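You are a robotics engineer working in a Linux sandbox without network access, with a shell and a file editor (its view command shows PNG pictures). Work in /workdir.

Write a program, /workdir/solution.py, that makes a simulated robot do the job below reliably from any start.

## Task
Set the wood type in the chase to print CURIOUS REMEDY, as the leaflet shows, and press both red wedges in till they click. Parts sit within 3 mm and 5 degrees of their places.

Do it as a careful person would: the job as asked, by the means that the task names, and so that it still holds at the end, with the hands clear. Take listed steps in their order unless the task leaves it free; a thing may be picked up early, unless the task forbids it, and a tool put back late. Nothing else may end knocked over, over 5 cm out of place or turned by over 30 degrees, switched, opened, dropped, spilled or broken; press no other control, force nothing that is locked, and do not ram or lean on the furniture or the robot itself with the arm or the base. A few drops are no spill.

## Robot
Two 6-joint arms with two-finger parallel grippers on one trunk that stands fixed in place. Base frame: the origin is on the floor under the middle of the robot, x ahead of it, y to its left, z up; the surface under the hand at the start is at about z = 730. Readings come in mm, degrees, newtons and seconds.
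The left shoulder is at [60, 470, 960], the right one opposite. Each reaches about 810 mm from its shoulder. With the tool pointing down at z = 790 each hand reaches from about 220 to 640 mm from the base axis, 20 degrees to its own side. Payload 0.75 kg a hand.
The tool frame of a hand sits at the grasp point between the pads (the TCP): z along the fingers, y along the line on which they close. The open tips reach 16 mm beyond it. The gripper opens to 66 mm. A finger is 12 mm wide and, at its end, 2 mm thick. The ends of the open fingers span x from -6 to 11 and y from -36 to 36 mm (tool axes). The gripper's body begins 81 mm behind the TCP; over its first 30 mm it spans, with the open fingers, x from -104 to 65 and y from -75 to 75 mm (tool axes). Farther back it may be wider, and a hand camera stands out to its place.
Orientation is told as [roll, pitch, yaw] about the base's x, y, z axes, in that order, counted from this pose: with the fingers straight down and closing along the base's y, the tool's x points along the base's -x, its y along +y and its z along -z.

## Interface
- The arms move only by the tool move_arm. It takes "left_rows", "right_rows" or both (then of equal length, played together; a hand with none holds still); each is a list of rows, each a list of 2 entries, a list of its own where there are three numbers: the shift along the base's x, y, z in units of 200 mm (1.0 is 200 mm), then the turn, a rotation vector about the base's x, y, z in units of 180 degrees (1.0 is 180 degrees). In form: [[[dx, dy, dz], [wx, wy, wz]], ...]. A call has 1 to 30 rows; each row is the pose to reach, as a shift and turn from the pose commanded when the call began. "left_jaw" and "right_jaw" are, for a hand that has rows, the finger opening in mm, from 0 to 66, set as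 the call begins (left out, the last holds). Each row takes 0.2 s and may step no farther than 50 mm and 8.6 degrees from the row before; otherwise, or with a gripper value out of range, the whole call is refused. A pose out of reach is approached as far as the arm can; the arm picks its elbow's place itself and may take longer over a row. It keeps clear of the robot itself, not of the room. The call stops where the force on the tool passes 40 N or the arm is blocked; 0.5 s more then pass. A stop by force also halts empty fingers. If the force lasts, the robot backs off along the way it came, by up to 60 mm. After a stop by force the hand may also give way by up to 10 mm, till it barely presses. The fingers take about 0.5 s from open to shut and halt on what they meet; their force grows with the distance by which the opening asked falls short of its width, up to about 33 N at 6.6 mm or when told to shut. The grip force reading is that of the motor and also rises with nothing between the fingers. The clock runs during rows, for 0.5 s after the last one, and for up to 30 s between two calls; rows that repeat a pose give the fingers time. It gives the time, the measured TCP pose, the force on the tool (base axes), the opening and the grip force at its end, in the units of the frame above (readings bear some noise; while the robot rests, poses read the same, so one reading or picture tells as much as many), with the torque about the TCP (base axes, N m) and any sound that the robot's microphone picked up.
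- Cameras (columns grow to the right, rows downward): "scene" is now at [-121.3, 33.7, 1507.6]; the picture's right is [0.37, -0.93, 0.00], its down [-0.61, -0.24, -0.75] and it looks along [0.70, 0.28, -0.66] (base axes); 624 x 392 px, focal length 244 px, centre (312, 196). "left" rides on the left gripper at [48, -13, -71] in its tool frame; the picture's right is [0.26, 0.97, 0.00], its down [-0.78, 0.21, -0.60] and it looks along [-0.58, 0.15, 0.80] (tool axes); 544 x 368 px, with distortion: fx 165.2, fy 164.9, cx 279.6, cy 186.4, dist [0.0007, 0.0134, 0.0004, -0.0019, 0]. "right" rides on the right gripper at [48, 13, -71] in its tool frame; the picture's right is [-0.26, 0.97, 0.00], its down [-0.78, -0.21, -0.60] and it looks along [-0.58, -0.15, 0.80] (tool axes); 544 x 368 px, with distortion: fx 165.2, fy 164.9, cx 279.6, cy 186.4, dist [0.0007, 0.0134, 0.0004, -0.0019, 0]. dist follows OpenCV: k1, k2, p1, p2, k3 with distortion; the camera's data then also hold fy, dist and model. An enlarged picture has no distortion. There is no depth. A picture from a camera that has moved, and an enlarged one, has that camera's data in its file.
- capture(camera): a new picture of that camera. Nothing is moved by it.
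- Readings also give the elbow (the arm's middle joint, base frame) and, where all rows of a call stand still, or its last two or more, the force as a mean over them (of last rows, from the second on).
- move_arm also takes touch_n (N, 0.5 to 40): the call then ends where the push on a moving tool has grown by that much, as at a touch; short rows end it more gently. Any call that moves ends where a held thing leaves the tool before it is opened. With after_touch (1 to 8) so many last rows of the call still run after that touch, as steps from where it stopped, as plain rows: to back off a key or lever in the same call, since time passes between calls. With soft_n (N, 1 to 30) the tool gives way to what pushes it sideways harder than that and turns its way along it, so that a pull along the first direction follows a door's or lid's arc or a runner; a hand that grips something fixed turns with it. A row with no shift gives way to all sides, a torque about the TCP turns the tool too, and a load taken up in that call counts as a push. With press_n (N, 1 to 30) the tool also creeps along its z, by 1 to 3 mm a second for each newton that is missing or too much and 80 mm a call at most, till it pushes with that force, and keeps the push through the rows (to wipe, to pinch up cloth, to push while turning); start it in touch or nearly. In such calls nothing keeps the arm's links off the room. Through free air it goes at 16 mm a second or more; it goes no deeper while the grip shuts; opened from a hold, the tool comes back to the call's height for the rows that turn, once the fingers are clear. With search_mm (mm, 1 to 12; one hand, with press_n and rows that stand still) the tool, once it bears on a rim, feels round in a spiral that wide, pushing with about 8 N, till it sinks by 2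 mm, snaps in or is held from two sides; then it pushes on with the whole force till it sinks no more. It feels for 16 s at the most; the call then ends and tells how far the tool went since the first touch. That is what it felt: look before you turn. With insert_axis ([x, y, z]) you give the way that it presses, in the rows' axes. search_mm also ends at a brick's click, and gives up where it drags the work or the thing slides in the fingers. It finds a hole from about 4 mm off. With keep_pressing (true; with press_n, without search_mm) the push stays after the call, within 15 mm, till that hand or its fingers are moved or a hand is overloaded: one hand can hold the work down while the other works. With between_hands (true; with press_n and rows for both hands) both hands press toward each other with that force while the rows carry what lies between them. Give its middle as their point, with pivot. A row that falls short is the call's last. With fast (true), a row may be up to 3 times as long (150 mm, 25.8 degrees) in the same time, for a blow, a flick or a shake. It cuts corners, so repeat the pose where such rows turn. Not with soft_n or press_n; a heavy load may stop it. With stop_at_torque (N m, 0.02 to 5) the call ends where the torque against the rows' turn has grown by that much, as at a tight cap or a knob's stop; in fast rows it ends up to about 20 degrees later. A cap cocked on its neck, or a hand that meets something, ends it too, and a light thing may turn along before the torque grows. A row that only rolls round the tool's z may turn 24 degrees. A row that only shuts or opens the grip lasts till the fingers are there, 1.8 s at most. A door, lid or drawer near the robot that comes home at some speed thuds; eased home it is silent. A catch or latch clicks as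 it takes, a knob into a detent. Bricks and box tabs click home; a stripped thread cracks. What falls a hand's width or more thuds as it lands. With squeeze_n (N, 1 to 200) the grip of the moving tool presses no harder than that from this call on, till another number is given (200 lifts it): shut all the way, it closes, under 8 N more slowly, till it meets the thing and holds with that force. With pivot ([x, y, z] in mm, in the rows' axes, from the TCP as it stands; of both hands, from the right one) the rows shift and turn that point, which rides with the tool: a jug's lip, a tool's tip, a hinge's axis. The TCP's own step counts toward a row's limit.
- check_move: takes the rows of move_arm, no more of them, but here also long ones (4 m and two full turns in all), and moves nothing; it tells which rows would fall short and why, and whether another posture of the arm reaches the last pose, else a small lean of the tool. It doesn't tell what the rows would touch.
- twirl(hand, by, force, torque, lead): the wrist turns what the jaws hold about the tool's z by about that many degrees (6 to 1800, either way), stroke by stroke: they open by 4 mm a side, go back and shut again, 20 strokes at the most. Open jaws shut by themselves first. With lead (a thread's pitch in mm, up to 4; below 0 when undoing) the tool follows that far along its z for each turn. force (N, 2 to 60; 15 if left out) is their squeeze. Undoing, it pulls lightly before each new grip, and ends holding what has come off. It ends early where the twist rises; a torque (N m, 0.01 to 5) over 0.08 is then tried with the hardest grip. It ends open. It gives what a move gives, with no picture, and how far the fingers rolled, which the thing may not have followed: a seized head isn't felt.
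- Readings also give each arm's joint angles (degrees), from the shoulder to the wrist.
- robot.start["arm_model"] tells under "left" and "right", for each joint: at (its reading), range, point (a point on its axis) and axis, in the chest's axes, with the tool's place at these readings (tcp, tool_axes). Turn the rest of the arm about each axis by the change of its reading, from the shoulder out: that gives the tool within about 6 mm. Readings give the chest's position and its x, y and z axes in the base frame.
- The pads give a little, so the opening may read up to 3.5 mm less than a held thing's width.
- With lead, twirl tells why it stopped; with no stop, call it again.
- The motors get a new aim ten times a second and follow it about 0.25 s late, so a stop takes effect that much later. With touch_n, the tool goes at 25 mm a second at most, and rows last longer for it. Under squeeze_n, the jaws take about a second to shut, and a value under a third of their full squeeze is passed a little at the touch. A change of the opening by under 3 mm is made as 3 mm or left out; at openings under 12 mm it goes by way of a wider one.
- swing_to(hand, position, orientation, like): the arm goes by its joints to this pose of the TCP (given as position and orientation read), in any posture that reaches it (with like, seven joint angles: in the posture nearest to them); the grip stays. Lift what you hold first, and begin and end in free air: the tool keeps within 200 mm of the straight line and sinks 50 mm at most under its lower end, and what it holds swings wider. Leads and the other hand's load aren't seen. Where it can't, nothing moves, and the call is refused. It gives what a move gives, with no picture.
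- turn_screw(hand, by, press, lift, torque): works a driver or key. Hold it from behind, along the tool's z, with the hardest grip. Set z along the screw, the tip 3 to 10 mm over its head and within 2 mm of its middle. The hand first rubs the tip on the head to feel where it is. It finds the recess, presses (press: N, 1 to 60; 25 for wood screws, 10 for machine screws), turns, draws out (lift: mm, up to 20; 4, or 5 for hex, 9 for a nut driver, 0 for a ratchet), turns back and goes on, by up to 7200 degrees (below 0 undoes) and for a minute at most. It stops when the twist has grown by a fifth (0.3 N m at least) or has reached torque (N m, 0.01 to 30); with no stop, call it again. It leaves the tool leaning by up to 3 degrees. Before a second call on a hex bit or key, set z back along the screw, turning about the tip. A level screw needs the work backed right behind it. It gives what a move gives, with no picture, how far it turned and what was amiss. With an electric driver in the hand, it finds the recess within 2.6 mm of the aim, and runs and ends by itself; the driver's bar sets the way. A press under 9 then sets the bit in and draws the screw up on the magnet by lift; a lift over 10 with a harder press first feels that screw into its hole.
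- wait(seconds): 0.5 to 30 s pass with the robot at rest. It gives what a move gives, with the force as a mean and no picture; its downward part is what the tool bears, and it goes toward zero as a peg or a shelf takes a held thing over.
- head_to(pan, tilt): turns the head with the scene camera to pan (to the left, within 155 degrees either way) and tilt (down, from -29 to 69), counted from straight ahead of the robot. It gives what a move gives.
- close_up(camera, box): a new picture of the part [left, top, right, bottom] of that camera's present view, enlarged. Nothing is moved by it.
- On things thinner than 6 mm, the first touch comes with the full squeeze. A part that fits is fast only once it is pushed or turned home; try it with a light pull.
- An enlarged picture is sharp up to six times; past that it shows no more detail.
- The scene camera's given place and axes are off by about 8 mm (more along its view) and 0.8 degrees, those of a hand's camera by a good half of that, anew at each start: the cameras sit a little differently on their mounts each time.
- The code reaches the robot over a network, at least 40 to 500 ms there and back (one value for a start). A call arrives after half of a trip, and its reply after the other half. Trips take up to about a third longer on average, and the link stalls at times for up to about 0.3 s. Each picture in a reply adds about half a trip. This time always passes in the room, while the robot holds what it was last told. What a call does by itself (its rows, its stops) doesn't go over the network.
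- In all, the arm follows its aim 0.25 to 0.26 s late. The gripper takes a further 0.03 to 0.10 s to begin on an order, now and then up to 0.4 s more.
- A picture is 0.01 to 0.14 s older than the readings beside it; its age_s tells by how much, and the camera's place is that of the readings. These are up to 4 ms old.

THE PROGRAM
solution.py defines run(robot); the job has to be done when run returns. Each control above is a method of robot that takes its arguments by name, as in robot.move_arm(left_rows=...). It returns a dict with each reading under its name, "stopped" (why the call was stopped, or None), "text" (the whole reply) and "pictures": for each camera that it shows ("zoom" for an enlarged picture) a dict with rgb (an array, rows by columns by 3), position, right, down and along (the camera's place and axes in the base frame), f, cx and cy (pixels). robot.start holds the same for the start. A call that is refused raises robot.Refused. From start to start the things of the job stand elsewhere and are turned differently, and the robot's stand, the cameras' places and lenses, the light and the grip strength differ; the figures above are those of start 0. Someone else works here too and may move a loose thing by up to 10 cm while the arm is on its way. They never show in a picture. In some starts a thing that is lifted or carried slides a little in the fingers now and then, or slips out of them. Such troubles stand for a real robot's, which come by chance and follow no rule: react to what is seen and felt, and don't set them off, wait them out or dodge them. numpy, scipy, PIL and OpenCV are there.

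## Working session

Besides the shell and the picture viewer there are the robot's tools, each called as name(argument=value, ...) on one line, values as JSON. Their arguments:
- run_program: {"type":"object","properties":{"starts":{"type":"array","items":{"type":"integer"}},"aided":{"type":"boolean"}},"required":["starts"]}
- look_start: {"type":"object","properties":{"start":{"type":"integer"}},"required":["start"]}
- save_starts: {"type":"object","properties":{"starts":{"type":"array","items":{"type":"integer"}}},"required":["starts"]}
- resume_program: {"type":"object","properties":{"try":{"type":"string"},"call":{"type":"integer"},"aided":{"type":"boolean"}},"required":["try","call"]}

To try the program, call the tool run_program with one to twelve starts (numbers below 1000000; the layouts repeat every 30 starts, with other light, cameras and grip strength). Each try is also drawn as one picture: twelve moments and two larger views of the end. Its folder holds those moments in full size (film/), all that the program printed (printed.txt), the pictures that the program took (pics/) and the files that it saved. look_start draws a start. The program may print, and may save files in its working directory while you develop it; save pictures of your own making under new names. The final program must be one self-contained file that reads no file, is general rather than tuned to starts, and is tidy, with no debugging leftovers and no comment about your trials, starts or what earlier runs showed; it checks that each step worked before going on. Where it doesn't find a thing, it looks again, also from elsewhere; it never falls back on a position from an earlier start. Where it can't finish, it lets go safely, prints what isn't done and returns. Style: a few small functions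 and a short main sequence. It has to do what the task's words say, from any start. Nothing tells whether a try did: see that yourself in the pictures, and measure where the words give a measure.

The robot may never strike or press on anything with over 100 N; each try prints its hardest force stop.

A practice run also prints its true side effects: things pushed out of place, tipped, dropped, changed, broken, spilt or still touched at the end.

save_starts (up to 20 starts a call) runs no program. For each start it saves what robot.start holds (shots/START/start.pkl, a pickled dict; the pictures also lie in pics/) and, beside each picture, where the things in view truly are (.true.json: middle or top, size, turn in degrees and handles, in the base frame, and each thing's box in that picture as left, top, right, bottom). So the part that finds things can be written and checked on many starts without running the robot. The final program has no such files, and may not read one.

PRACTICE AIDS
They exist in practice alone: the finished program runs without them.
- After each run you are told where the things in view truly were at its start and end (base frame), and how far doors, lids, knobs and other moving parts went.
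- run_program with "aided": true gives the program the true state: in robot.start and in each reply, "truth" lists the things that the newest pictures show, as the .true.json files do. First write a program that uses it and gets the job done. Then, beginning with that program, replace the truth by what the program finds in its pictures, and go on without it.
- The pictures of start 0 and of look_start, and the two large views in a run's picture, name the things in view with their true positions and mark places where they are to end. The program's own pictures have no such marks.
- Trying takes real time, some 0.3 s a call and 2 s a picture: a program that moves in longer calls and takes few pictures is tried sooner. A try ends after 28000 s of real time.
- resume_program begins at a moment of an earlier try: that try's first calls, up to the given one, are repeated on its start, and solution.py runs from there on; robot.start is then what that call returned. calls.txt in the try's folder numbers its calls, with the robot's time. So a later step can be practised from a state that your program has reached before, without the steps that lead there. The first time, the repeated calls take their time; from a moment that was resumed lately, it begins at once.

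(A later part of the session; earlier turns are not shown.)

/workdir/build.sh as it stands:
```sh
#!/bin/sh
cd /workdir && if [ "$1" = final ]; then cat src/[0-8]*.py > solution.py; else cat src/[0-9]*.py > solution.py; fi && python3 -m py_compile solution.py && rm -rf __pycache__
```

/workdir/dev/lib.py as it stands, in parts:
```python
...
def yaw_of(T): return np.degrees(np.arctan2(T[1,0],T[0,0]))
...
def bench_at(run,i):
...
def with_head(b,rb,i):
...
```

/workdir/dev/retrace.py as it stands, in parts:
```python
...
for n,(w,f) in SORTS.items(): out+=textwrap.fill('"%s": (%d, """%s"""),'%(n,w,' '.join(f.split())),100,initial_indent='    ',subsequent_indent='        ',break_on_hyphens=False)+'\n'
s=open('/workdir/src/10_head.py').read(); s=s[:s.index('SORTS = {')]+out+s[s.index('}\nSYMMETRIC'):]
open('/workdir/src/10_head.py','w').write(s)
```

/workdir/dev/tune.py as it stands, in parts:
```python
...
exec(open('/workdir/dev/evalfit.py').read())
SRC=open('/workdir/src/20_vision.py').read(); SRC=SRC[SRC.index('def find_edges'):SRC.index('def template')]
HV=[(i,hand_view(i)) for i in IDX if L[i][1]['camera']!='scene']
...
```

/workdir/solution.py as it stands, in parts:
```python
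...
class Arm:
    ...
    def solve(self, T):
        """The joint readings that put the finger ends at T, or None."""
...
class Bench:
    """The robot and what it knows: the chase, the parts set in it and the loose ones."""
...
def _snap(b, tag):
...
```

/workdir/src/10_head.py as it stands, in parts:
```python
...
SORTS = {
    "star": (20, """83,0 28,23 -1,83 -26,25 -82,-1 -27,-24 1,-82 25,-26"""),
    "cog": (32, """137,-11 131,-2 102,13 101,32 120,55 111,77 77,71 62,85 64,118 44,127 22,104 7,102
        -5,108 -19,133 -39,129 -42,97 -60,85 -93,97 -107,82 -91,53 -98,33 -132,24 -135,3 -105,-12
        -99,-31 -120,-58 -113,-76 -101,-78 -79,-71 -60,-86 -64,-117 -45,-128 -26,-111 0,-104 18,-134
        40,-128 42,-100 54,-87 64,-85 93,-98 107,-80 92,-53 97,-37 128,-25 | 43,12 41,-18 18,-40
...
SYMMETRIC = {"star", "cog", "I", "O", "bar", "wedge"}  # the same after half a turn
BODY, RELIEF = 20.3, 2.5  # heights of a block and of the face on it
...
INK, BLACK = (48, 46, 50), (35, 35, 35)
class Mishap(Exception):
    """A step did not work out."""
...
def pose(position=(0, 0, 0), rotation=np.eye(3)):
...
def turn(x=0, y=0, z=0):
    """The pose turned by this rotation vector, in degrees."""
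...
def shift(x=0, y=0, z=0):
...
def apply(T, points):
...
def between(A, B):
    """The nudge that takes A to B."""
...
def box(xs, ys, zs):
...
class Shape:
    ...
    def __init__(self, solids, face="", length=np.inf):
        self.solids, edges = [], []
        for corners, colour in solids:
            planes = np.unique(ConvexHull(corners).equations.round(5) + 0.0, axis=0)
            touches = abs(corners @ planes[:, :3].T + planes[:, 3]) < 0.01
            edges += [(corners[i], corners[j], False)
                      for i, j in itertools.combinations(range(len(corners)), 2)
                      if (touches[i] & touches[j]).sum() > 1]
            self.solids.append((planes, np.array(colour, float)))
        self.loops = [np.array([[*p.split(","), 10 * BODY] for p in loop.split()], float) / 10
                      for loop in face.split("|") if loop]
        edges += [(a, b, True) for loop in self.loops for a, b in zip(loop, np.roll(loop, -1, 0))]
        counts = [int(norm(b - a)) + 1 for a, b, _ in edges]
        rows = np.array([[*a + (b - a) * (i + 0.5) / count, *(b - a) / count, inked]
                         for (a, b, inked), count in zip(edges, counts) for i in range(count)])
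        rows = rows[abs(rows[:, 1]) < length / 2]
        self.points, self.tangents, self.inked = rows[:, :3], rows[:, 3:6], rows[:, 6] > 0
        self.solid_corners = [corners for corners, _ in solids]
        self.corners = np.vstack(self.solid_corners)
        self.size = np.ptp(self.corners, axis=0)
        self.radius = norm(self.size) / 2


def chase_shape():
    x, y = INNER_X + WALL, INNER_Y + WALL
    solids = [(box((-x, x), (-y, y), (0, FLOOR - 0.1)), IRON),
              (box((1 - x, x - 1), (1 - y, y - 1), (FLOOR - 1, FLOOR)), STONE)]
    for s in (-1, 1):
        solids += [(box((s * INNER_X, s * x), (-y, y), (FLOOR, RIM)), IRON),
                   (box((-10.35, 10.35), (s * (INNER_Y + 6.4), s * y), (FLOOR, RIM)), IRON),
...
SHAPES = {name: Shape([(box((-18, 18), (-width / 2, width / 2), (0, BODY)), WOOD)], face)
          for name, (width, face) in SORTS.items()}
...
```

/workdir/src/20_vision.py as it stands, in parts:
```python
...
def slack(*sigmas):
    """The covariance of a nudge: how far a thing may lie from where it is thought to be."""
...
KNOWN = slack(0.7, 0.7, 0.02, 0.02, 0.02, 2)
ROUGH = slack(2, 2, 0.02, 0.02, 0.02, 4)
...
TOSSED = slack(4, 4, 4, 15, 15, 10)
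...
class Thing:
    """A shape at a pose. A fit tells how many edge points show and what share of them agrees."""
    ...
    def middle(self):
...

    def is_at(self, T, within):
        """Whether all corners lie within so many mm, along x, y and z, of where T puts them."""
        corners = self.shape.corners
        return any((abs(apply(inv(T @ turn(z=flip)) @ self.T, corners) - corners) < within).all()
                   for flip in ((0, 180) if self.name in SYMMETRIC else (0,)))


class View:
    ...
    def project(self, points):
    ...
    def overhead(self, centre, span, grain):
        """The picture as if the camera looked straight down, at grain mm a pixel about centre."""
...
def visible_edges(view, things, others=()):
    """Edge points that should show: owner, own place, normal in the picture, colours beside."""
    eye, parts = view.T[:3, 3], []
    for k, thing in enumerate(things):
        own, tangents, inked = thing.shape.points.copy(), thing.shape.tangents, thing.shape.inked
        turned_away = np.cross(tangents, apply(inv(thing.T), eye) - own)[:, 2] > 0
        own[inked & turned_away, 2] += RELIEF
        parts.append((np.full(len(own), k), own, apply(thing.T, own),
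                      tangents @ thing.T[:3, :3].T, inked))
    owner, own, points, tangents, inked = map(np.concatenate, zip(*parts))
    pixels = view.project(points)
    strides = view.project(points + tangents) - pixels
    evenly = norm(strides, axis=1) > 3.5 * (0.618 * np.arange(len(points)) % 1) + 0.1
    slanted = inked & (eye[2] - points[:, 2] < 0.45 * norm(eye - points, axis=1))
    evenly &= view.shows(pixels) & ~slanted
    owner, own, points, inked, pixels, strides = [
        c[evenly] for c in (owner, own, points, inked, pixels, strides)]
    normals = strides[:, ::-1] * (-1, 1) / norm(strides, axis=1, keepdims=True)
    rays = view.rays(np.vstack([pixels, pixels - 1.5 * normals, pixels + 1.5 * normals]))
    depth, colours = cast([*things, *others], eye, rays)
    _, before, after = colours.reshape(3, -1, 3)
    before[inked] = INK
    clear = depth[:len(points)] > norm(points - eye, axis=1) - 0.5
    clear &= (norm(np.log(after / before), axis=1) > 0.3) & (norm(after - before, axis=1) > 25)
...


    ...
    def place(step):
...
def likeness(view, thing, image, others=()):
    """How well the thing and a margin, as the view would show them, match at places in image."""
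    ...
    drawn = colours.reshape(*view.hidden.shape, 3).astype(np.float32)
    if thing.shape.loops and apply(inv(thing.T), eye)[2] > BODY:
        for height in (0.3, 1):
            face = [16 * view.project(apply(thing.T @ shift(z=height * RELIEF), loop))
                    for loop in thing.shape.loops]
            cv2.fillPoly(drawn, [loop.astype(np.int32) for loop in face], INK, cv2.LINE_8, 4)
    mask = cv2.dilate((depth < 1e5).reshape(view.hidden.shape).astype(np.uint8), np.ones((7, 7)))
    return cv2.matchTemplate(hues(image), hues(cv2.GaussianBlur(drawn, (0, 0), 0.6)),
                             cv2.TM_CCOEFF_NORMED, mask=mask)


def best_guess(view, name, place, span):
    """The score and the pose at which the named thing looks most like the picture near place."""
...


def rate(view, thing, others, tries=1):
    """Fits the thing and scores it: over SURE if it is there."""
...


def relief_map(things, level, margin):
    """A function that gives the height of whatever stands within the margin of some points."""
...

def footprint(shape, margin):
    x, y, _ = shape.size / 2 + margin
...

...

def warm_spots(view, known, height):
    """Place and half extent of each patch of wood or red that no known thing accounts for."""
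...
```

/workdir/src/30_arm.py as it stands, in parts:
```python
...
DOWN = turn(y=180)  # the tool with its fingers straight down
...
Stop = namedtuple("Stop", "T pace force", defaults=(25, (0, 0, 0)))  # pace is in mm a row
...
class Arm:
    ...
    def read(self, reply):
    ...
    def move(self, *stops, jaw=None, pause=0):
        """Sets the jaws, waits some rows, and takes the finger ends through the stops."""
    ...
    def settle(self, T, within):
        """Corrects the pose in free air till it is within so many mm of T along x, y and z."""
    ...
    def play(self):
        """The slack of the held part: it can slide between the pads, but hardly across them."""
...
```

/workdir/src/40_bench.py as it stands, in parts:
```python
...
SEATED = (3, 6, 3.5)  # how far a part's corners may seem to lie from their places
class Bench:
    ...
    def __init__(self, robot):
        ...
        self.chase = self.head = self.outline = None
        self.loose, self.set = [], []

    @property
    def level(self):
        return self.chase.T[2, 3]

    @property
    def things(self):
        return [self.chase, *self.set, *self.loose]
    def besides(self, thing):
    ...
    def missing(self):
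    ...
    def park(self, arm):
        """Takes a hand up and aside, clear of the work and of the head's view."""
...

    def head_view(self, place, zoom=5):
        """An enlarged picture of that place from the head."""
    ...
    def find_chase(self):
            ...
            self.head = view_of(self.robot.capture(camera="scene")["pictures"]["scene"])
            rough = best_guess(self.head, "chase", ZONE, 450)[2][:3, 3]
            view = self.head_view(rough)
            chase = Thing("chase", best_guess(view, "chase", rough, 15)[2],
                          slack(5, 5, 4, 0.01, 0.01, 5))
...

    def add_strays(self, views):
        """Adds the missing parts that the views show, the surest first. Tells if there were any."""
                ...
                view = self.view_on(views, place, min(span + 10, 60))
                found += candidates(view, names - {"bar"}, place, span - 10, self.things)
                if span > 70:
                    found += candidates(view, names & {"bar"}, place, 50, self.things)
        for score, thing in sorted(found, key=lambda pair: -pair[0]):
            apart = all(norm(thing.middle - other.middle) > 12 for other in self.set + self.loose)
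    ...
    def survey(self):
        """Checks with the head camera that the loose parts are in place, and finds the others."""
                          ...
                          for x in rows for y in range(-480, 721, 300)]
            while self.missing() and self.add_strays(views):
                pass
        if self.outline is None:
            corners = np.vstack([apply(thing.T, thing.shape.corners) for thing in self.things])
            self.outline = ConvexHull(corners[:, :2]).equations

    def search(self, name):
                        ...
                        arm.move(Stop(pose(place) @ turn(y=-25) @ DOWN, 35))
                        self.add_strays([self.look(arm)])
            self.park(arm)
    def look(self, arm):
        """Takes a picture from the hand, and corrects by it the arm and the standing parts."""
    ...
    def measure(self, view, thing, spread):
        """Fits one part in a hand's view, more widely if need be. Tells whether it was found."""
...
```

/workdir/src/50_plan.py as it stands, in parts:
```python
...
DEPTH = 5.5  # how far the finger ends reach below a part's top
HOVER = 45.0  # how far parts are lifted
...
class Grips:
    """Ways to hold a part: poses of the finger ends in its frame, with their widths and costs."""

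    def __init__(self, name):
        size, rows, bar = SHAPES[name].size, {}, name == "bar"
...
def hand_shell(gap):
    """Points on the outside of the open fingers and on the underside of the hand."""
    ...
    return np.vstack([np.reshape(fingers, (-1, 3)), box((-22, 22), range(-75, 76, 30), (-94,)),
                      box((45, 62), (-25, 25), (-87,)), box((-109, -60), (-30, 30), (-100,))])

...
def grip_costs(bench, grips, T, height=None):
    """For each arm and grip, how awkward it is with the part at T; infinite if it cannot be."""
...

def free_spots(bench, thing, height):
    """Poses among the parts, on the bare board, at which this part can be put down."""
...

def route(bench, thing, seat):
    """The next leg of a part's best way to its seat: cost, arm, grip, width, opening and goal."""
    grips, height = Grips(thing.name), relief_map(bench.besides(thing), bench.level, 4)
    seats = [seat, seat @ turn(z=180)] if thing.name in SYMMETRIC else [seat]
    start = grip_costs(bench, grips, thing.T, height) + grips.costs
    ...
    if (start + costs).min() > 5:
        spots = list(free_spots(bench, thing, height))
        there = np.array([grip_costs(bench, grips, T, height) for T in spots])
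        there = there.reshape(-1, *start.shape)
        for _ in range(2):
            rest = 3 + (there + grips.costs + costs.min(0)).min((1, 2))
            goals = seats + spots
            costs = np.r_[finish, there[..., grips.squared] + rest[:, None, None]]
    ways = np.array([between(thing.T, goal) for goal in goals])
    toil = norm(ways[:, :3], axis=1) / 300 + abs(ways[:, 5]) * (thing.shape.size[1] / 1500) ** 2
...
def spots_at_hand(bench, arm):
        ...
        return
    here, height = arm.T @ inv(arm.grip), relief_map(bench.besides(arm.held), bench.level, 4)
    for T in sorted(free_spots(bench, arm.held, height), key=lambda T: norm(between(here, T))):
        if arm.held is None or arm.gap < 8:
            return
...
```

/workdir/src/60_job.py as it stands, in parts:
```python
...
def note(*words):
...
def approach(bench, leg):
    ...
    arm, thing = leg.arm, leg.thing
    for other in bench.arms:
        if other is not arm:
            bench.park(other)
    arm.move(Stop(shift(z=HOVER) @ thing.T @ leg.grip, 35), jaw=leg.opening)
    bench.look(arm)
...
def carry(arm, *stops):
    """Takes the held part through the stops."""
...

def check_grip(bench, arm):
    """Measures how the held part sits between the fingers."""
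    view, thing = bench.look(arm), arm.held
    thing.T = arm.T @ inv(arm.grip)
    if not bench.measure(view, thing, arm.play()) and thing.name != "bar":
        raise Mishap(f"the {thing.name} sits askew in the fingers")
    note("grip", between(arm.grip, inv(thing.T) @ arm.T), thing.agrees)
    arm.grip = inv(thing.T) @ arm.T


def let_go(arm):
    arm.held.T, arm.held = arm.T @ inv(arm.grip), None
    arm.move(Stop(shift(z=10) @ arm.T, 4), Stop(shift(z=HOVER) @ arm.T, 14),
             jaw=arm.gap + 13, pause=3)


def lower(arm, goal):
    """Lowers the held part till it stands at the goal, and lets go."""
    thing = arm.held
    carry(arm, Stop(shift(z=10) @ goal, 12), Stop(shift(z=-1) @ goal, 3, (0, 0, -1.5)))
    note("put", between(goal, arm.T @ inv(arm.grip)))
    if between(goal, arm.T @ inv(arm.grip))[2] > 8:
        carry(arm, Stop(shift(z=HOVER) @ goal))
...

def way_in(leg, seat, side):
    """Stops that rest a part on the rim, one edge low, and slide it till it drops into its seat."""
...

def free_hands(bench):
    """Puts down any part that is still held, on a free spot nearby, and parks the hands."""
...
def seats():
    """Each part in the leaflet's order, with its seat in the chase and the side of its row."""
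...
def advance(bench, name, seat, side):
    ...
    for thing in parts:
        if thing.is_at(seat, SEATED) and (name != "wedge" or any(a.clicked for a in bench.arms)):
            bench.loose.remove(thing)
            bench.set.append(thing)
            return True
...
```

```bash
cd /workdir && cp -r src /tmp/src_023 && python3 - <<'EOF'
def sub(p,*pairs):
    s=open(p).read()
    for a,b in pairs:
        if isinstance(a,tuple): a=s[s.index(a[0]):s.index(a[1]) if a[1] else None]
        assert s.count(a)==1,(p,a,s.count(a))
        s=s.replace(a,b)
    open(p,'w').write(s)
open('/workdir/dev/sub.py','w').write('''def sub(p,*pairs):
    s=open(p).read()
    for a,b in pairs:
        if isinstance(a,tuple): a=s[s.index(a[0]):s.index(a[1]) if a[1] else None]
        assert s.count(a)==1,(p,a,s.count(a))
        s=s.replace(a,b)
    open(p,'w').write(s)
''')
sub('src/10_head.py',('''        self.radius = norm(self.size) / 2
''','''        self.radius = norm(self.size) / 2
        # The ways to lie on a level top at the origin: upright, on each side and on the face.
        self.rests = []
        for spin in (turn(), turn(x=90), turn(y=90), turn(x=180), turn(x=-90), turn(y=-90)):
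            corners = apply(spin, self.corners)
            x, y, _ = corners.mean(0)
            z = corners[:, 2].min() - RELIEF * (bool(face) and spin[2, 2] < -0.5)
            self.rests.append(shift(-x, -y, -z) @ spin)
'''))
sub('src/20_vision.py',
('''    def is_at(self, T, within):''','''    @property
    def rest(self):
        """The number of the way in which it lies; 0 is upright."""
        return np.argmax([rest[2, :3] @ self.T[2, :3] for rest in self.shape.rests])

    def is_at(self, T, within):'''),
(('''        turned_away = np.cross(''','''    pixels = view.project(points)
    strides'''),'''        sights = apply(inv(thing.T), eye) - own
        slanted = inked & (sights[:, 2] < 0.45 * norm(sights, axis=1))
        own[inked & (np.cross(tangents, sights)[:, 2] > 0), 2] += RELIEF
        parts.append((np.full(len(own), k), own, apply(thing.T, own),
                      tangents @ thing.T[:3, :3].T, inked, slanted))
    owner, own, points, tangents, inked, slanted = map(np.concatenate, zip(*parts))
'''),
('''    slanted = inked & (eye[2] - points[:, 2] < 0.45 * norm(eye - points, axis=1))
''',''),
('''    if thing.shape.loops and apply(inv(thing.T), eye)[2] > BODY:
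        for height in (0.3, 1):
            face = [16 * view.project(apply(thing.T @ shift(z=height * RELIEF), loop))
                    for loop in thing.shape.loops]
            cv2.fillPoly(drawn, [loop.astype(np.int32) for loop in face], INK, cv2.LINE_8, 4)
    mask = cv2.dilate((depth < 1e5).reshape(view.hidden.shape).astype(np.uint8), np.ones((7, 7)))
''','''    mask, ink = (depth < 1e5).reshape(view.hidden.shape).astype(np.uint8), 0 * view.hidden
    for height in (0.3, 1) if thing.shape.loops else ():
        face = [16 * view.project(apply(thing.T @ shift(z=height * RELIEF), loop))
                for loop in thing.shape.loops]
        cv2.fillPoly(ink, [loop.astype(np.int32) for loop in face], 1, cv2.LINE_8, 4)
    drawn[ink > mask * (apply(inv(thing.T), eye)[2] < BODY)] = INK
    mask = cv2.dilate(mask | ink, np.ones((7, 7)))
'''),
(('def best_guess(','def rate('),'''def best_guess(view, name, place, span, rest=0):
    """The score and the spot (a level pose) at which the named thing matches best near place."""
    shape = SHAPES[name]
    grain, centre = max(1.25, shape.radius / 40), place + (0, 0, shape.size[2] / 2)
    whole = view.overhead(centre, shape.radius + 5 + span, grain)
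    frame = view.overhead(centre, shape.radius + 5, grain)
    guesses = []
    half = name in SYMMETRIC and not rest
    for yaw in np.arange(0, 180 if half else 360, 140 * grain / shape.radius):
        T = pose(place) @ turn(z=yaw)
        scores = likeness(frame, Thing(name, T @ shape.rests[rest]), whole.image)
        _, score, _, peak = cv2.minMaxLoc(np.nan_to_num(scores, posinf=0))
        x, y = grain * (np.array(peak) - len(scores) // 2)
        guesses.append((score, shift(x, -y) @ T))
    return max(guesses, key=lambda guess: guess[0])


'''),
(('def footprint(','def warm_spots('),'''def footprint(shape, rest, margin):
    x, y, _ = abs(shape.rests[rest][:3, :3]) @ shape.size / 2 + margin
    return box(np.linspace(-x, x, 7), np.linspace(-y, y, 7 + int(y / 5)), (0,))


def candidates(view, names, rests, place, span, others):
    """Named things that might lie near place, on the board or on the others, with their scores."""
    guesses = sorted(((*best_guess(view, name, place, span, rest), name, rest)
                      for name in names for rest in rests), key=lambda guess: -guess[0])
    height, sight = relief_map(others, place[2], 0), view.T[:3, 3] - place
    for _, T, name, rest in guesses[:max(3, len(rests))]:
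        while height(apply(T, footprint(SHAPES[name], rest, -3))).max() > T[2, 3] + 1:
            T = pose(2 * sight / sight[2]) @ T
        raised = T[2, 3] > place[2] + 1
        for flip in (0,) if name in SYMMETRIC else (0, 180):
            thing = Thing(name, T @ SHAPES[name].rests[rest] @ turn(z=flip),
                          TOSSED if raised else ROUGH)
            yield rate(view, thing, others, 12 if raised else 1), thing


'''))
sub('src/40_bench.py',
('ZONE, 450)[2][:3, 3]','ZONE, 450)[1][:3, 3]'),('rough, 15)[2],','rough, 15)[1],'),
('def add_strays(self, views):','def add_strays(self, views, rests):'),
('''                found += candidates(view, names - {"bar"}, place, span - 10, self.things)
                if span > 70:
                    found += candidates(view, names & {"bar"}, place, 50, self.things)
''','''                found += candidates(view, names - {"bar"}, rests, place, span - 10, self.things)
                if span > 70:
                    found += candidates(view, names & {"bar"}, [0], place, 50, self.things)
'''),
('''            while self.missing() and self.add_strays(views):
                pass
''','''            while self.missing() and self.add_strays(views, range(4 if self.started else 1)):
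                pass
'''),
('self.add_strays([self.look(arm)])','self.add_strays([self.look(arm)], range(4))'),
('''        self.loose, self.set = [], []
''','''        self.loose, self.set = [], []
        self.started = False  # once parts have been handled, one may lie on its side
'''),
('''        if self.outline is None:
''','''        if not self.started:
'''),
('''            self.outline = ConvexHull(corners[:, :2]).equations
''','''            self.outline, self.started = ConvexHull(corners[:, :2]).equations, True
'''))
sub('src/50_plan.py',
(('    def __init__(self, name):','@cache'),'''    def __init__(self, name, rests=(0,)):
        shape, rows, bar = SHAPES[name], {}, name == "bar"
        for rest, yaw, along, lean, roll in itertools.product(
                rests, (90, -90) if bar else (90, -90, 0, 180), (45, 95) if bar else (0,),
                range(-25, 51, 5), range(-15 if bar else -20, 16 if bar else 21, 5)):
            size = abs(shape.rests[rest][:3, :3]) @ shape.size
            width = size[0] if abs(yaw) == 90 else size[1]
            opening = round(width) + (16 if roll == 0 else 12)
            depth = DEPTH + width / 2 * np.tan(np.radians(abs(roll))) + max(0, abs(lean) - 25) / 8
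            T = (shift(0, -along * np.sign(yaw), size[2] - depth - 3 * bar)
                 @ turn(z=yaw) @ turn(x=roll) @ turn(y=-lean) @ DOWN)
            shell = hand_shell(opening)
            T[2, 3] += max(0, 0.2 - apply(T, shell)[:, 2].min())
            plain = abs(yaw) == 90 and along < 50
            cost = (lean / 25) ** 2 + (roll / 8) ** 2 + (not plain) + 0.3 * (lean < 0)
            if T[2, 3] < size[2] - 4:
                T = inv(shape.rests[rest]) @ T
                rows[rest, yaw, along, lean, roll] = (
                    T, width, opening, apply(T, shell), cost,
                    plain and rest == roll == 0 and -20 <= lean <= 30)
        keys = [key for key in rows if (*key[:4], 0) in rows]
        (self.poses, self.widths, self.openings, self.shells, self.costs,
         self.for_setting) = map(np.array, zip(*[rows[key] for key in keys]))
        # Once it is lifted, the pads square a part up: then it is held without the roll.
        self.squared = [keys.index((*key[:4], 0)) for key in keys]


'''),
('''                      box((45, 62), (-25, 25), (-87,)), box((-109, -60), (-30, 30), (-100,))])''',
'''                      box((45, 62), (-25, 0, 25), (-87,)),
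                      box((-109, -85, -60), (-30, 0, 30), (-92,))])'''),
(('def free_spots(','def route('),'''def free_spots(bench, thing, rest, height):
    """Poses among the parts, on the bare board, at which this part can be put down that way."""
    outline = footprint(thing.shape, rest, 8)
    for x, y in itertools.product(range(300, 700, 20), range(-400, 600, 25)):
        for yaw in range(0, 360, 45) if (bench.outline @ (x, y, 1)).max() < -5 else ():
            T = shift(x, y, bench.level) @ turn(z=yaw)
            if height(apply(T, outline)).max() < bench.level + 1:
                yield T @ thing.shape.rests[rest]


'''),
('''    """The next leg of a part's best way to its seat: cost, arm, grip, width, opening and goal."""
    grips, height = Grips(thing.name), relief_map(bench.besides(thing), bench.level, 4)
''','''    """The next leg of a part's best way to its seat. Other legs turn it over or pass it on."""
    rests = (0, 1, 3) if thing.rest == 3 else {0, thing.rest}
    grips, height = Grips(thing.name, rests), relief_map(bench.besides(thing), bench.level, 4)
'''),
('spots = list(free_spots(bench, thing, height))','spots = [T for rest in rests for T in free_spots(bench, thing, rest, height)]'),
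('''        for _ in range(2):
            rest = 3 + (there + grips.costs + costs.min(0)).min((1, 2))
            goals = seats + spots
            costs = np.r_[finish, there[..., grips.squared] + rest[:, None, None]]
''','''        for _ in range(1 + len(rests)):
            onward = 3 + (there + grips.costs + costs.min(0)).min((1, 2))
            goals = seats + spots
            costs = np.r_[finish, there[..., grips.squared] + onward[:, None, None]]
'''),
('''    here, height = arm.T @ inv(arm.grip), relief_map(bench.besides(arm.held), bench.level, 4)
    for T in sorted(free_spots(bench, arm.held, height), key=lambda T: norm(between(here, T))):
''','''    thing, height = arm.held, relief_map(bench.besides(arm.held), bench.level, 4)
    thing.T = here = arm.T @ inv(arm.grip)
    spots = free_spots(bench, thing, thing.rest, height)
    for T in sorted(spots, key=lambda T: norm(between(here, T))):
'''))
sub('src/60_job.py',
(('def check_grip(','def let_go('),'''def check_grip(bench, arm):
    """Measures how the held part sits between the fingers; the bar's ends show best from afar."""
    view, thing = bench.look(arm), arm.held
    thing.T = arm.T @ inv(arm.grip)
    if thing.name == "bar":
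        bench.measure(bench.head_view(thing.middle), thing, arm.play())
    elif not bench.measure(view, thing, arm.play()):
        raise Mishap(f"the {thing.name} sits askew in the fingers")
    note("grip", between(arm.grip, inv(thing.T) @ arm.T), thing.agrees)
    arm.grip = inv(thing.T) @ arm.T


def offset(arm, goal):
    """The nudge from the goal to the held part."""
    return between(goal, arm.T @ inv(arm.grip))


'''),
('''    note("put", between(goal, arm.T @ inv(arm.grip)))
    if between(goal, arm.T @ inv(arm.grip))[2] > 8:''','''    note("put", offset(arm, goal))
    if offset(arm, goal)[2] > 8:'''),
(('def way_in(','def free_hands('),'''def way_in(leg, seat, side, attempt):
    """Stops that rest a part on the rim, one edge low, and slide it till it drops into its seat.

    Further stops wiggle it along its row. Each attempt starts from a slightly different place.
    """
    flip = inv(seat) @ leg.goal

    def stop(x, y, z, pace, force=(0, 0, 0), spin=(0, 0, 0)):
        T = seat @ shift(side * x, y, z) @ turn(spin[0], -side * spin[1], spin[2]) @ flip
        return Stop(T, pace, seat[:3, :3] @ np.multiply(force, (side, 1, 1)))

    if leg.thing.name == "bar":
        end = np.sign(leg.grip[1, 3] * flip[1, 1])
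        y, tilt = end * (-2.5, -0.5, -4.5, 1.5)[attempt], (0.5 * end, 11, 0)
        return [stop(4.5, y, 39, 25, spin=tilt), stop(4.5, y, 20, 6, spin=tilt),
                stop(4.5, y, 7.5, 3, (0, 0, -3), tilt),
                stop(4.5, y + 4 * end, 7, 1.5, (0, 4 * end, -3), tilt),
                stop(-1, end, 6, 1.2, (-4, 1.5 * end, -4), tilt),
                stop(-1, 0, -1, 2, (-4, 0, -4))], []
    y, tilt = (1.5 if leg.thing.name == "wedge" else 6) + (0, 2, -1, 4)[attempt], (0, 3, 0)
    return ([stop(5, y, 39, 25, spin=tilt), stop(5, y, 28, 8, spin=tilt),
             stop(5, y, 8, 4, (0, 0, -1), tilt), stop(-1.5, y, 6, 1.5, (-2, 0, -2), tilt),
             stop(0, y, -1, 2.5, (0, 0, -3)), stop(0, -1, -1, 2, (0, -2, -1))],
            [stop(0, -1, -1, 2, (0, -5, -3), (0, 0, yaw)) for yaw in (-2, 2, -1, 1, 0)])


def insert(bench, leg, seat, side):
    """Sets the held part in the chase, and lets go once it is felt to be down."""
    arm, name = leg.arm, leg.thing.name
    for attempt in range(4):
        (hover, near, *inward), wiggles = way_in(leg, seat, side, attempt)
        carry(arm, hover)
        check_grip(bench, arm)
        carry(arm, near)
        if name in ("bar", "wedge"):
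            arm.settle(near.T @ arm.grip, (2, 1, 3))
        note("near", offset(arm, leg.goal))
        carry(arm, *inward)
        note("home", offset(arm, leg.goal))
        x, y, z, _, _, yaw = offset(arm, leg.goal)
        if z < (9 if name == "wedge" else 3) and (name != "bar" or max(abs(x), abs(yaw)) < 3):
            if name in SORTS and y > 1.5:
                carry(arm, *wiggles)
                note("wiggled", offset(arm, leg.goal))
            return let_go(arm)
        arm.move(Stop(shift(z=25) @ arm.T, 6))
    raise Mishap(f"the {name} does not go down into the chase")


def check_seat(bench, leg):
    """Looks where the part has come to lie."""
    thing = leg.thing
    thing.T, thing.slack = leg.goal, KNOWN
    seen = bench.measure(bench.look(leg.arm), thing, slack(1.5, 2, 2, 3, 3, 3))
    note("left", between(leg.goal, thing.T), thing.agrees, seen)
    if not seen:
        raise Mishap(f"the {thing.name} does not show in its place")
    thing.slack = TOSSED


def press(bench, wedge, seat):
    """Presses on the wedge with shut fingers, harder and harder. Tells whether it has clicked."""
    grips = Grips("wedge")
    costs = grip_costs(bench, grips, wedge.T) + np.where(grips.for_setting, grips.costs, np.inf)
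    a, k = np.unravel_index(costs.argmin(), costs.shape)
    arm, axes = bench.arms[a], (wedge.T @ grips.poses[k])[:3, :3]
    top, home = [pose(apply(T, (0, 0, wedge.shape.size[2])), axes) for T in (wedge.T, seat)]
    if not arm.clicked:
        bench.clear_for(arm)
        arm.move(Stop(shift(z=HOVER) @ top, 35), jaw=0)
        bench.look(arm)
        arm.move(Stop(shift(z=7) @ top, 10))
        arm.settle(shift(z=7) @ top, (3, 1.2, 3))
        for force in (8, 14, 20, 26):
            if not arm.clicked:
                arm.move(Stop(home, 3, (0, 0, -force)))
                note("press", force, between(home, arm.T), arm.clicked)
        arm.move(Stop(shift(z=HOVER) @ top, 10))
    return arm.clicked


'''),
('''    for other in bench.arms:
        if other is not arm:
            bench.park(other)
''','''    bench.clear_for(arm)
'''),
('''        if thing.is_at(seat, SEATED) and (name != "wedge" or any(a.clicked for a in bench.arms)):
            bench.loose.remove(thing)
''','''        if (thing.is_at(seat, SEATED) if name != "wedge" else
                thing.is_at(seat, (4, 6, 10)) and press(bench, thing, seat)):
            thing.T = min(seat, seat @ turn(z=180), key=lambda T: norm(between(T, thing.T)))
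            thing.slack = KNOWN
            bench.loose.remove(thing)
'''))
sub('src/40_bench.py',('''    def head_view(self''','''    def clear_for(self, arm):
        self.park(next(other for other in self.arms if other is not arm))

    def head_view(self'''))
EOF
./build.sh && cat > /tmp/t7.py <<'EOF'
exec(open('/workdir/dev/lib.py').read())
rb,b=bench_at('runs/023_start41',326); old=b.chase.T; with_head(b,rb,339); b.started=True
for t in b.set: t.T=b.chase.T@inv(old)@t.T
b.loose=[]
t0=time.time(); b.survey(); print(b.missing(),time.time()-t0)
t=b.loose[0]; print(t.T,t.rest,t.agrees)
v=b.head_view(t.middle)
for s,c in candidates(v,{'wedge'},range(4),np.r_[t.middle[:2],b.level],12,b.besides(t)): print(s,c.rest,yaw_of(c.T),c.T[:3,2])
name,seat,side=list(seats())[-1]
def plan(t,seat):
    for k in range(5):
        t0=time.time(); leg=route(b,t,b.chase.T@seat)
        if not leg: print('none'); break
        g=Thing(t.name,leg.goal)
        print(t.name,leg.arm.side,'%.1f'%leg.cost,t.T[:2,3],t.rest,'->',leg.goal[:2,3],g.rest,'z',(t.T@leg.grip)[:3,2],(leg.goal@leg.grip)[:3,2],'x',(t.T@leg.grip)[2,0].round(1),'%.0fs'%(time.time()-t0))
        t.T=leg.goal
        if leg.last: break
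plan(t,seat)
for rest,yaw in ((1,90),(3,30),(2,200)):
    t.T=shift(590,380,b.level)@turn(z=yaw)@t.shape.rests[rest]; print(); plan(t,seat)
EOF
python3 /tmp/t7.py
```

```text
[] 3.0950839519500732
[[ -1.     0.    -0.07 454.78]
 [ -0.07  -0.     1.   344.53]
 [  0.     1.     0.   749.01]
 [  0.     0.     0.     1.  ]] 1 0.8775510204081632
1.3313496416928816 1 -175.96926630649764 [-0.07  1.    0.  ]
0.7173272646390475 3 -8.97793538357348 [-0. -0. -1.]
0.7496764508160678 0 167.59235005821367 [ 0. -0.  1.]
0.48169750355659646 2 -1.5393174569615204 [ 0.9  -0.43  0.  ]
wedge left 7.1 [454.78 344.53] 1 -> [460. 350.] 0 z [ 0.05 -0.76 -0.64] [ 0.   -0.64 -0.77] x -0.8 4s
wedge left 0.2 [460. 350.] 0 -> [463.63 297.99] 0 z [ 0.  0. -1.] [-0.  0. -1.] x -0.0 0s

wedge left 10.1 [580.52 380.  ] 1 -> [580.   390.52] 1 z [-0.  0. -1.] [-0. -0. -1.] x -0.0 4s
wedge left 7.1 [580.   390.52] 1 -> [580. 400.] 0 z [-0.   -0.64 -0.77] [ 0.54 -0.54 -0.64] x 0.6 4s
wedge left 0.5 [580. 400.] 0 -> [463.63 297.99] 0 z [-0.  0. -1.] [-0.  0. -1.] x -0.0 0s

wedge left 17.1 [590. 380.] 3 -> [600. 375.] 3 z [-0.  0. -1.] [ 0. -0. -1.] x -0.0 7s
wedge left 14.7 [600. 375.] 3 -> [560.   440.52] 1 z [ 0.64  0.06 -0.77] [ 0.06  0.77 -0.64] x 0.6 8s
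wedge left 7.0 [560.   440.52] 1 -> [560. 450.] 0 z [-0.   -0.64 -0.77] [-0.    0.77 -0.64] x 0.6 4s
wedge left 0.6 [560. 450.] 0 -> [463.63 297.99] 0 z [-0.  0. -1.] [-0.  0. -1.] x -0.0 0s

wedge left 8.1 [598.91 383.24] 2 -> [600. 375.] 0 z [ 0.72  0.26 -0.64] [-0.   -0.64 -0.77] x -0.8 4s
wedge left 0.5 [600. 375.] 0 -> [463.63 297.99] 0 z [-0.  0. -1.] [-0.  0. -1.] x -0.0 0s
```

```bash
cd /workdir && cat > dev/drop_test.py <<'EOF'

# ================================================================ practice test: drop parts on purpose
_seats, _insert, DROPPED = seats, insert, set()
def seats():
    S = list(_seats())
    return [S[i] for i in (0, 1, 2, 5, 16)]
def insert(bench, leg, seat, side):
    arm, name = leg.arm, leg.thing.name
    if name not in DROPPED and name != 'bar':
        DROPPED.add(name)
        rng = np.random.default_rng(int(1000 * abs(arm.q.sum())))
        for _ in range(30):
            T = shift(*rng.uniform(-25, 25, 2), 12) @ arm.T @ turn(y=rng.choice([-1, 1]) * rng.uniform(35, 60))
            if arm.solve(T) is not None and apply(T, hand_shell(50))[:, 2].min() > bench.level + 40:
                arm.move(Stop(T)); arm.move(Stop(T), jaw=62, pause=3); arm.held = None
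                raise Mishap('dropped on purpose')
    return _insert(bench, leg, seat, side)
_survey = Bench.survey
def survey(self):
    _survey(self); note('survey', [(t.name, int(t.rest), t.middle.round().tolist(), round(float(t.agrees), 2)) for t in self.loose if t.name in DROPPED and t.name not in [s.name for s in self.set]])
    _snap(self, 'head')
Bench.survey = survey
_set_part = set_part
def set_part(bench, name, seat, side):
    try: _set_part(bench, name, seat, side)
    except Mishap as m: note('GAVE UP', m); print('GAVE UP', m); free_hands(bench)
EOF
./build.sh && cat dev/drop_test.py >> solution.py
```

```text
(no output)
```

run_program(starts=[34,42,12,41,43,36], aided=true)

```text
start 34: the program ran to its end; ended at 523 s after 195 calls; force stops 0; side effects: none; picture: runs/024_start34/film.png
truly, at the start (base frame, mm): spacing bar middle [625.0, 195.0, 747.0], turned -89.0 degrees; star type block middle [606.0, 365.0, 753.0], turned 85.0 degrees; letter c block middle [528.0, 15.0, 753.0], turned -88.0 degrees; letter u block middle [450.0, 15.0, 753.0], turned -92.0 degrees; letter r block middle [528.0, -51.0, 753.0], turned -83.0 degrees; letter i block middle [606.0, 431.0, 753.0], turned -94.0 degrees; letter o block middle [528.0, 497.0, 753.0], turned -97.0 degrees; letter u block middle [450.0, 365.0, 753.0], turned -92.0 degrees; letter s block middle [450.0, -51.0, 753.0], turned 97.0 degrees; letter r block middle [528.0, 431.0, 753.0], turned -84.0 degrees; letter e block middle [450.0, 431.0, 753.0], turned 85.0 degrees; letter m block middle [606.0, 15.0, 753.0], turned -91.0 degrees; letter e block middle [528.0, -117.0, 753.0], turned -83.0 degrees; letter d block middle [450.0, 497.0, 753.0], turned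 96.0 degrees; letter y block middle [450.0, -117.0, 753.0], turned -88.0 degrees; cog type block middle [528.0, 365.0, 753.0], turned -88.0 degrees
truly, at the end (base frame, mm): spacing bar middle [493.0, 189.0, 753.0], turned -90.0 degrees; star type block middle [522.0, 96.0, 759.0], turned -90.0 degrees; letter c block middle [522.0, 120.0, 759.0], turned -90.0 degrees; letter u block middle [449.0, 15.0, 753.0], turned -92.0 degrees; letter r block middle [527.0, -51.0, 753.0], turned -83.0 degrees; letter i block middle [522.0, 191.0, 759.0], turned -89.0 degrees; letter o block middle [527.0, 497.0, 753.0], turned -97.0 degrees; letter u block middle [449.0, 365.0, 753.0], turned -92.0 degrees; letter s block middle [449.0, -51.0, 753.0], turned 97.0 degrees; letter r block middle [527.0, 431.0, 753.0], turned -84.0 degrees; letter e block middle [449.0, 431.0, 753.0], turned 85.0 degrees; letter m block middle [605.0, 15.0, 753.0], turned -91.0 degrees; letter e block middle [527.0, -117.0, 753.0], turned -83.0 degrees; letter d block middle [449.0, 497.0, 753.0], turned 96.0 degrees; letter y block middle [449.0, -117.0, 753.0], turned -88.0 degrees; cog type block middle [527.0, 365.0, 753.0], turned -88.0 degrees
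Both rows are set and both wedges have clicked.

start 42: the program ran to its end; ended at 721 s after 269 calls; force stops 0; side effects: none; picture: runs/024_start42/film.png
truly, at the start (base frame, mm): spacing bar middle [625.0, 195.0, 747.0], turned -89.0 degrees; star type block middle [606.0, 365.0, 753.0], turned 85.0 degrees; letter c block middle [528.0, 15.0, 753.0], turned -88.0 degrees; letter u block middle [450.0, 15.0, 753.0], turned -92.0 degrees; letter r block middle [528.0, -51.0, 753.0], turned -83.0 degrees; letter i block middle [606.0, 431.0, 753.0], turned -94.0 degrees; letter o block middle [528.0, 497.0, 753.0], turned -97.0 degrees; letter u block middle [450.0, 365.0, 753.0], turned -92.0 degrees; letter s block middle [450.0, -51.0, 753.0], turned 97.0 degrees; letter r block middle [528.0, 431.0, 753.0], turned -84.0 degrees; letter e block middle [450.0, 431.0, 753.0], turned 85.0 degrees; letter m block middle [606.0, 15.0, 753.0], turned -91.0 degrees; letter e block middle [528.0, -117.0, 753.0], turned -83.0 degrees; letter d block middle [450.0, 497.0, 753.0], turned 96.0 degrees; letter y block middle [450.0, -117.0, 753.0], turned -88.0 degrees; cog type block middle [528.0, 365.0, 753.0], turned -88.0 degrees
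truly, at the end (base frame, mm): spacing bar middle [494.0, 189.0, 753.0], turned -90.0 degrees; star type block middle [523.0, 96.0, 759.0], turned 90.0 degrees; letter c block middle [531.0, 10.0, 753.0], turned -88.0 degrees; letter u block middle [450.0, 15.0, 753.0], turned -92.0 degrees; letter r block middle [528.0, -51.0, 753.0], turned -83.0 degrees; letter i block middle [522.0, 188.0, 759.0], turned -89.0 degrees; letter o block middle [528.0, 497.0, 753.0], turned -97.0 degrees; letter u block middle [450.0, 365.0, 753.0], turned -92.0 degrees; letter s block middle [450.0, -51.0, 753.0], turned 97.0 degrees; letter r block middle [528.0, 431.0, 753.0], turned -84.0 degrees; letter e block middle [450.0, 431.0, 753.0], turned 85.0 degrees; letter m block middle [606.0, 15.0, 753.0], turned -91.0 degrees; letter e block middle [528.0, -117.0, 753.0], turned -83.0 degrees; letter d block middle [450.0, 497.0, 753.0], turned 96.0 degrees; letter y block middle [450.0, -117.0, 753.0], turned -88.0 degrees; cog type block middle [528.0, 365.0, 753.0], turned -88.0 degrees
GAVE UP the C is not where it was
Not finished: these do not show in their places: star. Not set: cog, C, D, M, U, wedge, U, E, R, O, S, R, Y, E.

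start 12: the program ran to its end; ended at 812 s after 346 calls; force stops 0; side effects: none; picture: runs/024_start12/film.png
truly, at the start (base frame, mm): spacing bar middle [625.0, 195.0, 747.0], turned -89.0 degrees; star type block middle [606.0, 365.0, 753.0], turned 85.0 degrees; letter c block middle [528.0, 15.0, 753.0], turned -88.0 degrees; letter u block middle [450.0, 15.0, 753.0], turned -92.0 degrees; letter r block middle [528.0, -51.0, 753.0], turned -83.0 degrees; letter i block middle [606.0, 431.0, 753.0], turned -94.0 degrees; letter o block middle [528.0, 497.0, 753.0], turned -97.0 degrees; letter u block middle [450.0, 365.0, 753.0], turned -92.0 degrees; letter s block middle [450.0, -51.0, 753.0], turned 97.0 degrees; letter r block middle [528.0, 431.0, 753.0], turned -84.0 degrees; letter e block middle [450.0, 431.0, 753.0], turned 85.0 degrees; letter m block middle [606.0, 15.0, 753.0], turned -91.0 degrees; letter e block middle [528.0, -117.0, 753.0], turned -83.0 degrees; letter d block middle [450.0, 497.0, 753.0], turned 96.0 degrees; letter y block middle [450.0, -117.0, 753.0], turned -88.0 degrees; cog type block middle [528.0, 365.0, 753.0], turned -88.0 degrees
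truly, at the end (base frame, mm): spacing bar middle [494.0, 189.0, 753.0], turned -90.0 degrees; star type block middle [523.0, 96.0, 759.0], turned 90.0 degrees; letter c block middle [523.0, 119.0, 759.0], turned -90.0 degrees; letter u block middle [450.0, 15.0, 753.0], turned -92.0 degrees; letter r block middle [528.0, -51.0, 753.0], turned -83.0 degrees; letter i block middle [602.0, 447.0, 748.0], turned -178.0 degrees; letter o block middle [528.0, 497.0, 753.0], turned -97.0 degrees; letter u block middle [450.0, 365.0, 753.0], turned -92.0 degrees; letter s block middle [450.0, -51.0, 753.0], turned 97.0 degrees; letter r block middle [528.0, 431.0, 753.0], turned -84.0 degrees; letter e block middle [450.0, 431.0, 753.0], turned 85.0 degrees; letter m block middle [606.0, 15.0, 753.0], turned -91.0 degrees; letter e block middle [528.0, -117.0, 753.0], turned -83.0 degrees; letter d block middle [450.0, 497.0, 753.0], turned 96.0 degrees; letter y block middle [450.0, -117.0, 753.0], turned -88.0 degrees; cog type block middle [528.0, 365.0, 753.0], turned -88.0 degrees
GAVE UP the I does not stay in its place
Both rows are set and both wedges have clicked.

start 41: the program ran to its end; ended at 1878 s after 925 calls; force stops 7, the hardest at 42 N; side effects: none; picture: runs/024_start41/film.png
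truly, at the start (base frame, mm): spacing bar middle [625.0, 195.0, 747.0], turned -89.0 degrees; star type block middle [606.0, 365.0, 753.0], turned 85.0 degrees; letter c block middle [528.0, 15.0, 753.0], turned -88.0 degrees; letter u block middle [450.0, 15.0, 753.0], turned -92.0 degrees; letter r block middle [528.0, -51.0, 753.0], turned -83.0 degrees; letter i block middle [606.0, 431.0, 753.0], turned -94.0 degrees; letter o block middle [528.0, 497.0, 753.0], turned -97.0 degrees; letter u block middle [450.0, 365.0, 753.0], turned -92.0 degrees; letter s block middle [450.0, -51.0, 753.0], turned 97.0 degrees; letter r block middle [528.0, 431.0, 753.0], turned -84.0 degrees; letter e block middle [450.0, 431.0, 753.0], turned 85.0 degrees; letter m block middle [606.0, 15.0, 753.0], turned -91.0 degrees; letter e block middle [528.0, -117.0, 753.0], turned -83.0 degrees; letter d block middle [450.0, 497.0, 753.0], turned 96.0 degrees; letter y block middle [450.0, -117.0, 753.0], turned -88.0 degrees; cog type block middle [528.0, 365.0, 753.0], turned -88.0 degrees
truly, at the end (base frame, mm): spacing bar middle [318.0, 589.0, 742.0], turned -32.0 degrees; star type block middle [623.0, 360.0, 751.0], turned 180.0 degrees; letter c block middle [522.0, 116.0, 760.0], turned -90.0 degrees; letter u block middle [450.0, 15.0, 753.0], turned -92.0 degrees; letter r block middle [528.0, -51.0, 753.0], turned -83.0 degrees; letter i block middle [524.0, 189.0, 761.0], turned 90.0 degrees; letter o block middle [528.0, 497.0, 753.0], turned -97.0 degrees; letter u block middle [452.0, 365.0, 753.0], turned -93.0 degrees; letter s block middle [450.0, -51.0, 753.0], turned 97.0 degrees; letter r block middle [528.0, 431.0, 753.0], turned -84.0 degrees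; letter e block middle [450.0, 431.0, 753.0], turned 85.0 degrees; letter m block middle [606.0, 15.0, 753.0], turned -91.0 degrees; letter e block middle [528.0, -117.0, 753.0], turned -83.0 degrees; letter d block middle [450.0, 497.0, 753.0], turned 96.0 degrees; letter y block middle [450.0, -117.0, 753.0], turned -88.0 degrees; cog type block middle [528.0, 365.0, 753.0], turned -88.0 degrees
GAVE UP no bar was found within reach
GAVE UP the star does not stay in its place
GAVE UP the left arm was stopped: stopped in row 3 (left hand): the force on the tool passed its limit at 40 N (the readings are from after the stop); the commanded pose is now the measured one
Both rows are set and both wedges have clicked.

start 43: the program ran to its end; ended at 533 s after 199 calls; force stops 0; side effects: none; picture: runs/024_start43/film.png
truly, at the start (base frame, mm): spacing bar middle [625.0, 195.0, 747.0], turned -89.0 degrees; star type block middle [606.0, 365.0, 753.0], turned 85.0 degrees; letter c block middle [528.0, 15.0, 753.0], turned -88.0 degrees; letter u block middle [450.0, 15.0, 753.0], turned -92.0 degrees; letter r block middle [528.0, -51.0, 753.0], turned -83.0 degrees; letter i block middle [606.0, 431.0, 753.0], turned -94.0 degrees; letter o block middle [528.0, 497.0, 753.0], turned -97.0 degrees; letter u block middle [450.0, 365.0, 753.0], turned -92.0 degrees; letter s block middle [450.0, -51.0, 753.0], turned 97.0 degrees; letter r block middle [528.0, 431.0, 753.0], turned -84.0 degrees; letter e block middle [450.0, 431.0, 753.0], turned 85.0 degrees; letter m block middle [606.0, 15.0, 753.0], turned -91.0 degrees; letter e block middle [528.0, -117.0, 753.0], turned -83.0 degrees; letter d block middle [450.0, 497.0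, 753.0], turned 96.0 degrees; letter y block middle [450.0, -117.0, 753.0], turned -88.0 degrees; cog type block middle [528.0, 365.0, 753.0], turned -88.0 degrees
truly, at the end (base frame, mm): spacing bar middle [494.0, 189.0, 753.0], turned -90.0 degrees; star type block middle [522.0, 96.0, 759.0], turned 90.0 degrees; letter c block middle [522.0, 119.0, 759.0], turned -90.0 degrees; letter u block middle [450.0, 15.0, 753.0], turned -92.0 degrees; letter r block middle [528.0, -51.0, 753.0], turned -83.0 degrees; letter i block middle [522.0, 188.0, 759.0], turned 91.0 degrees; letter o block middle [527.0, 497.0, 753.0], turned -97.0 degrees; letter u block middle [449.0, 365.0, 753.0], turned -92.0 degrees; letter s block middle [450.0, -51.0, 753.0], turned 97.0 degrees; letter r block middle [527.0, 431.0, 753.0], turned -84.0 degrees; letter e block middle [449.0, 431.0, 753.0], turned 85.0 degrees; letter m block middle [606.0, 15.0, 753.0], turned -91.0 degrees; letter e block middle [528.0, -117.0, 753.0], turned -83.0 degrees; letter d block middle [449.0, 497.0, 753.0], turned 96.0 degrees; letter y block middle [450.0, -117.0, 753.0], turned -88.0 degrees; cog type block middle [527.0, 365.0, 753.0], turned -88.0 degrees
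Both rows are set and both wedges have clicked.

start 36: the program ran to its end; ended at 613 s after 250 calls; force stops 0; side effects: none; picture: runs/024_start36/film.png
truly, at the start (base frame, mm): spacing bar middle [625.0, 195.0, 747.0], turned -89.0 degrees; star type block middle [606.0, 365.0, 753.0], turned 85.0 degrees; letter c block middle [528.0, 15.0, 753.0], turned -88.0 degrees; letter u block middle [450.0, 15.0, 753.0], turned -92.0 degrees; letter r block middle [528.0, -51.0, 753.0], turned -83.0 degrees; letter i block middle [606.0, 431.0, 753.0], turned -94.0 degrees; letter o block middle [528.0, 497.0, 753.0], turned -97.0 degrees; letter u block middle [450.0, 365.0, 753.0], turned -92.0 degrees; letter s block middle [450.0, -51.0, 753.0], turned 97.0 degrees; letter r block middle [528.0, 431.0, 753.0], turned -84.0 degrees; letter e block middle [450.0, 431.0, 753.0], turned 85.0 degrees; letter m block middle [606.0, 15.0, 753.0], turned -91.0 degrees; letter e block middle [528.0, -117.0, 753.0], turned -83.0 degrees; letter d block middle [450.0, 497.0, 753.0], turned 96.0 degrees; letter y block middle [450.0, -117.0, 753.0], turned -88.0 degrees; cog type block middle [528.0, 365.0, 753.0], turned -88.0 degrees
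truly, at the end (base frame, mm): spacing bar middle [494.0, 189.0, 753.0], turned -90.0 degrees; star type block middle [523.0, 96.0, 759.0], turned 90.0 degrees; letter c block middle [523.0, 119.0, 759.0], turned -90.0 degrees; letter u block middle [449.0, 15.0, 753.0], turned -92.0 degrees; letter r block middle [528.0, -51.0, 753.0], turned -83.0 degrees; letter i block middle [522.0, 186.0, 759.0], turned -89.0 degrees; letter o block middle [528.0, 497.0, 753.0], turned -97.0 degrees; letter u block middle [450.0, 365.0, 753.0], turned -92.0 degrees; letter s block middle [450.0, -51.0, 753.0], turned 97.0 degrees; letter r block middle [528.0, 431.0, 753.0], turned -84.0 degrees; letter e block middle [450.0, 431.0, 753.0], turned 85.0 degrees; letter m block middle [606.0, 15.0, 753.0], turned -91.0 degrees; letter e block middle [528.0, -117.0, 753.0], turned -83.0 degrees; letter d block middle [450.0, 497.0, 753.0], turned 96.0 degrees; letter y block middle [450.0, -117.0, 753.0], turned -88.0 degrees; cog type block middle [528.0, 365.0, 753.0], turned -88.0 degrees
Both rows are set and both wedges have clicked.
```

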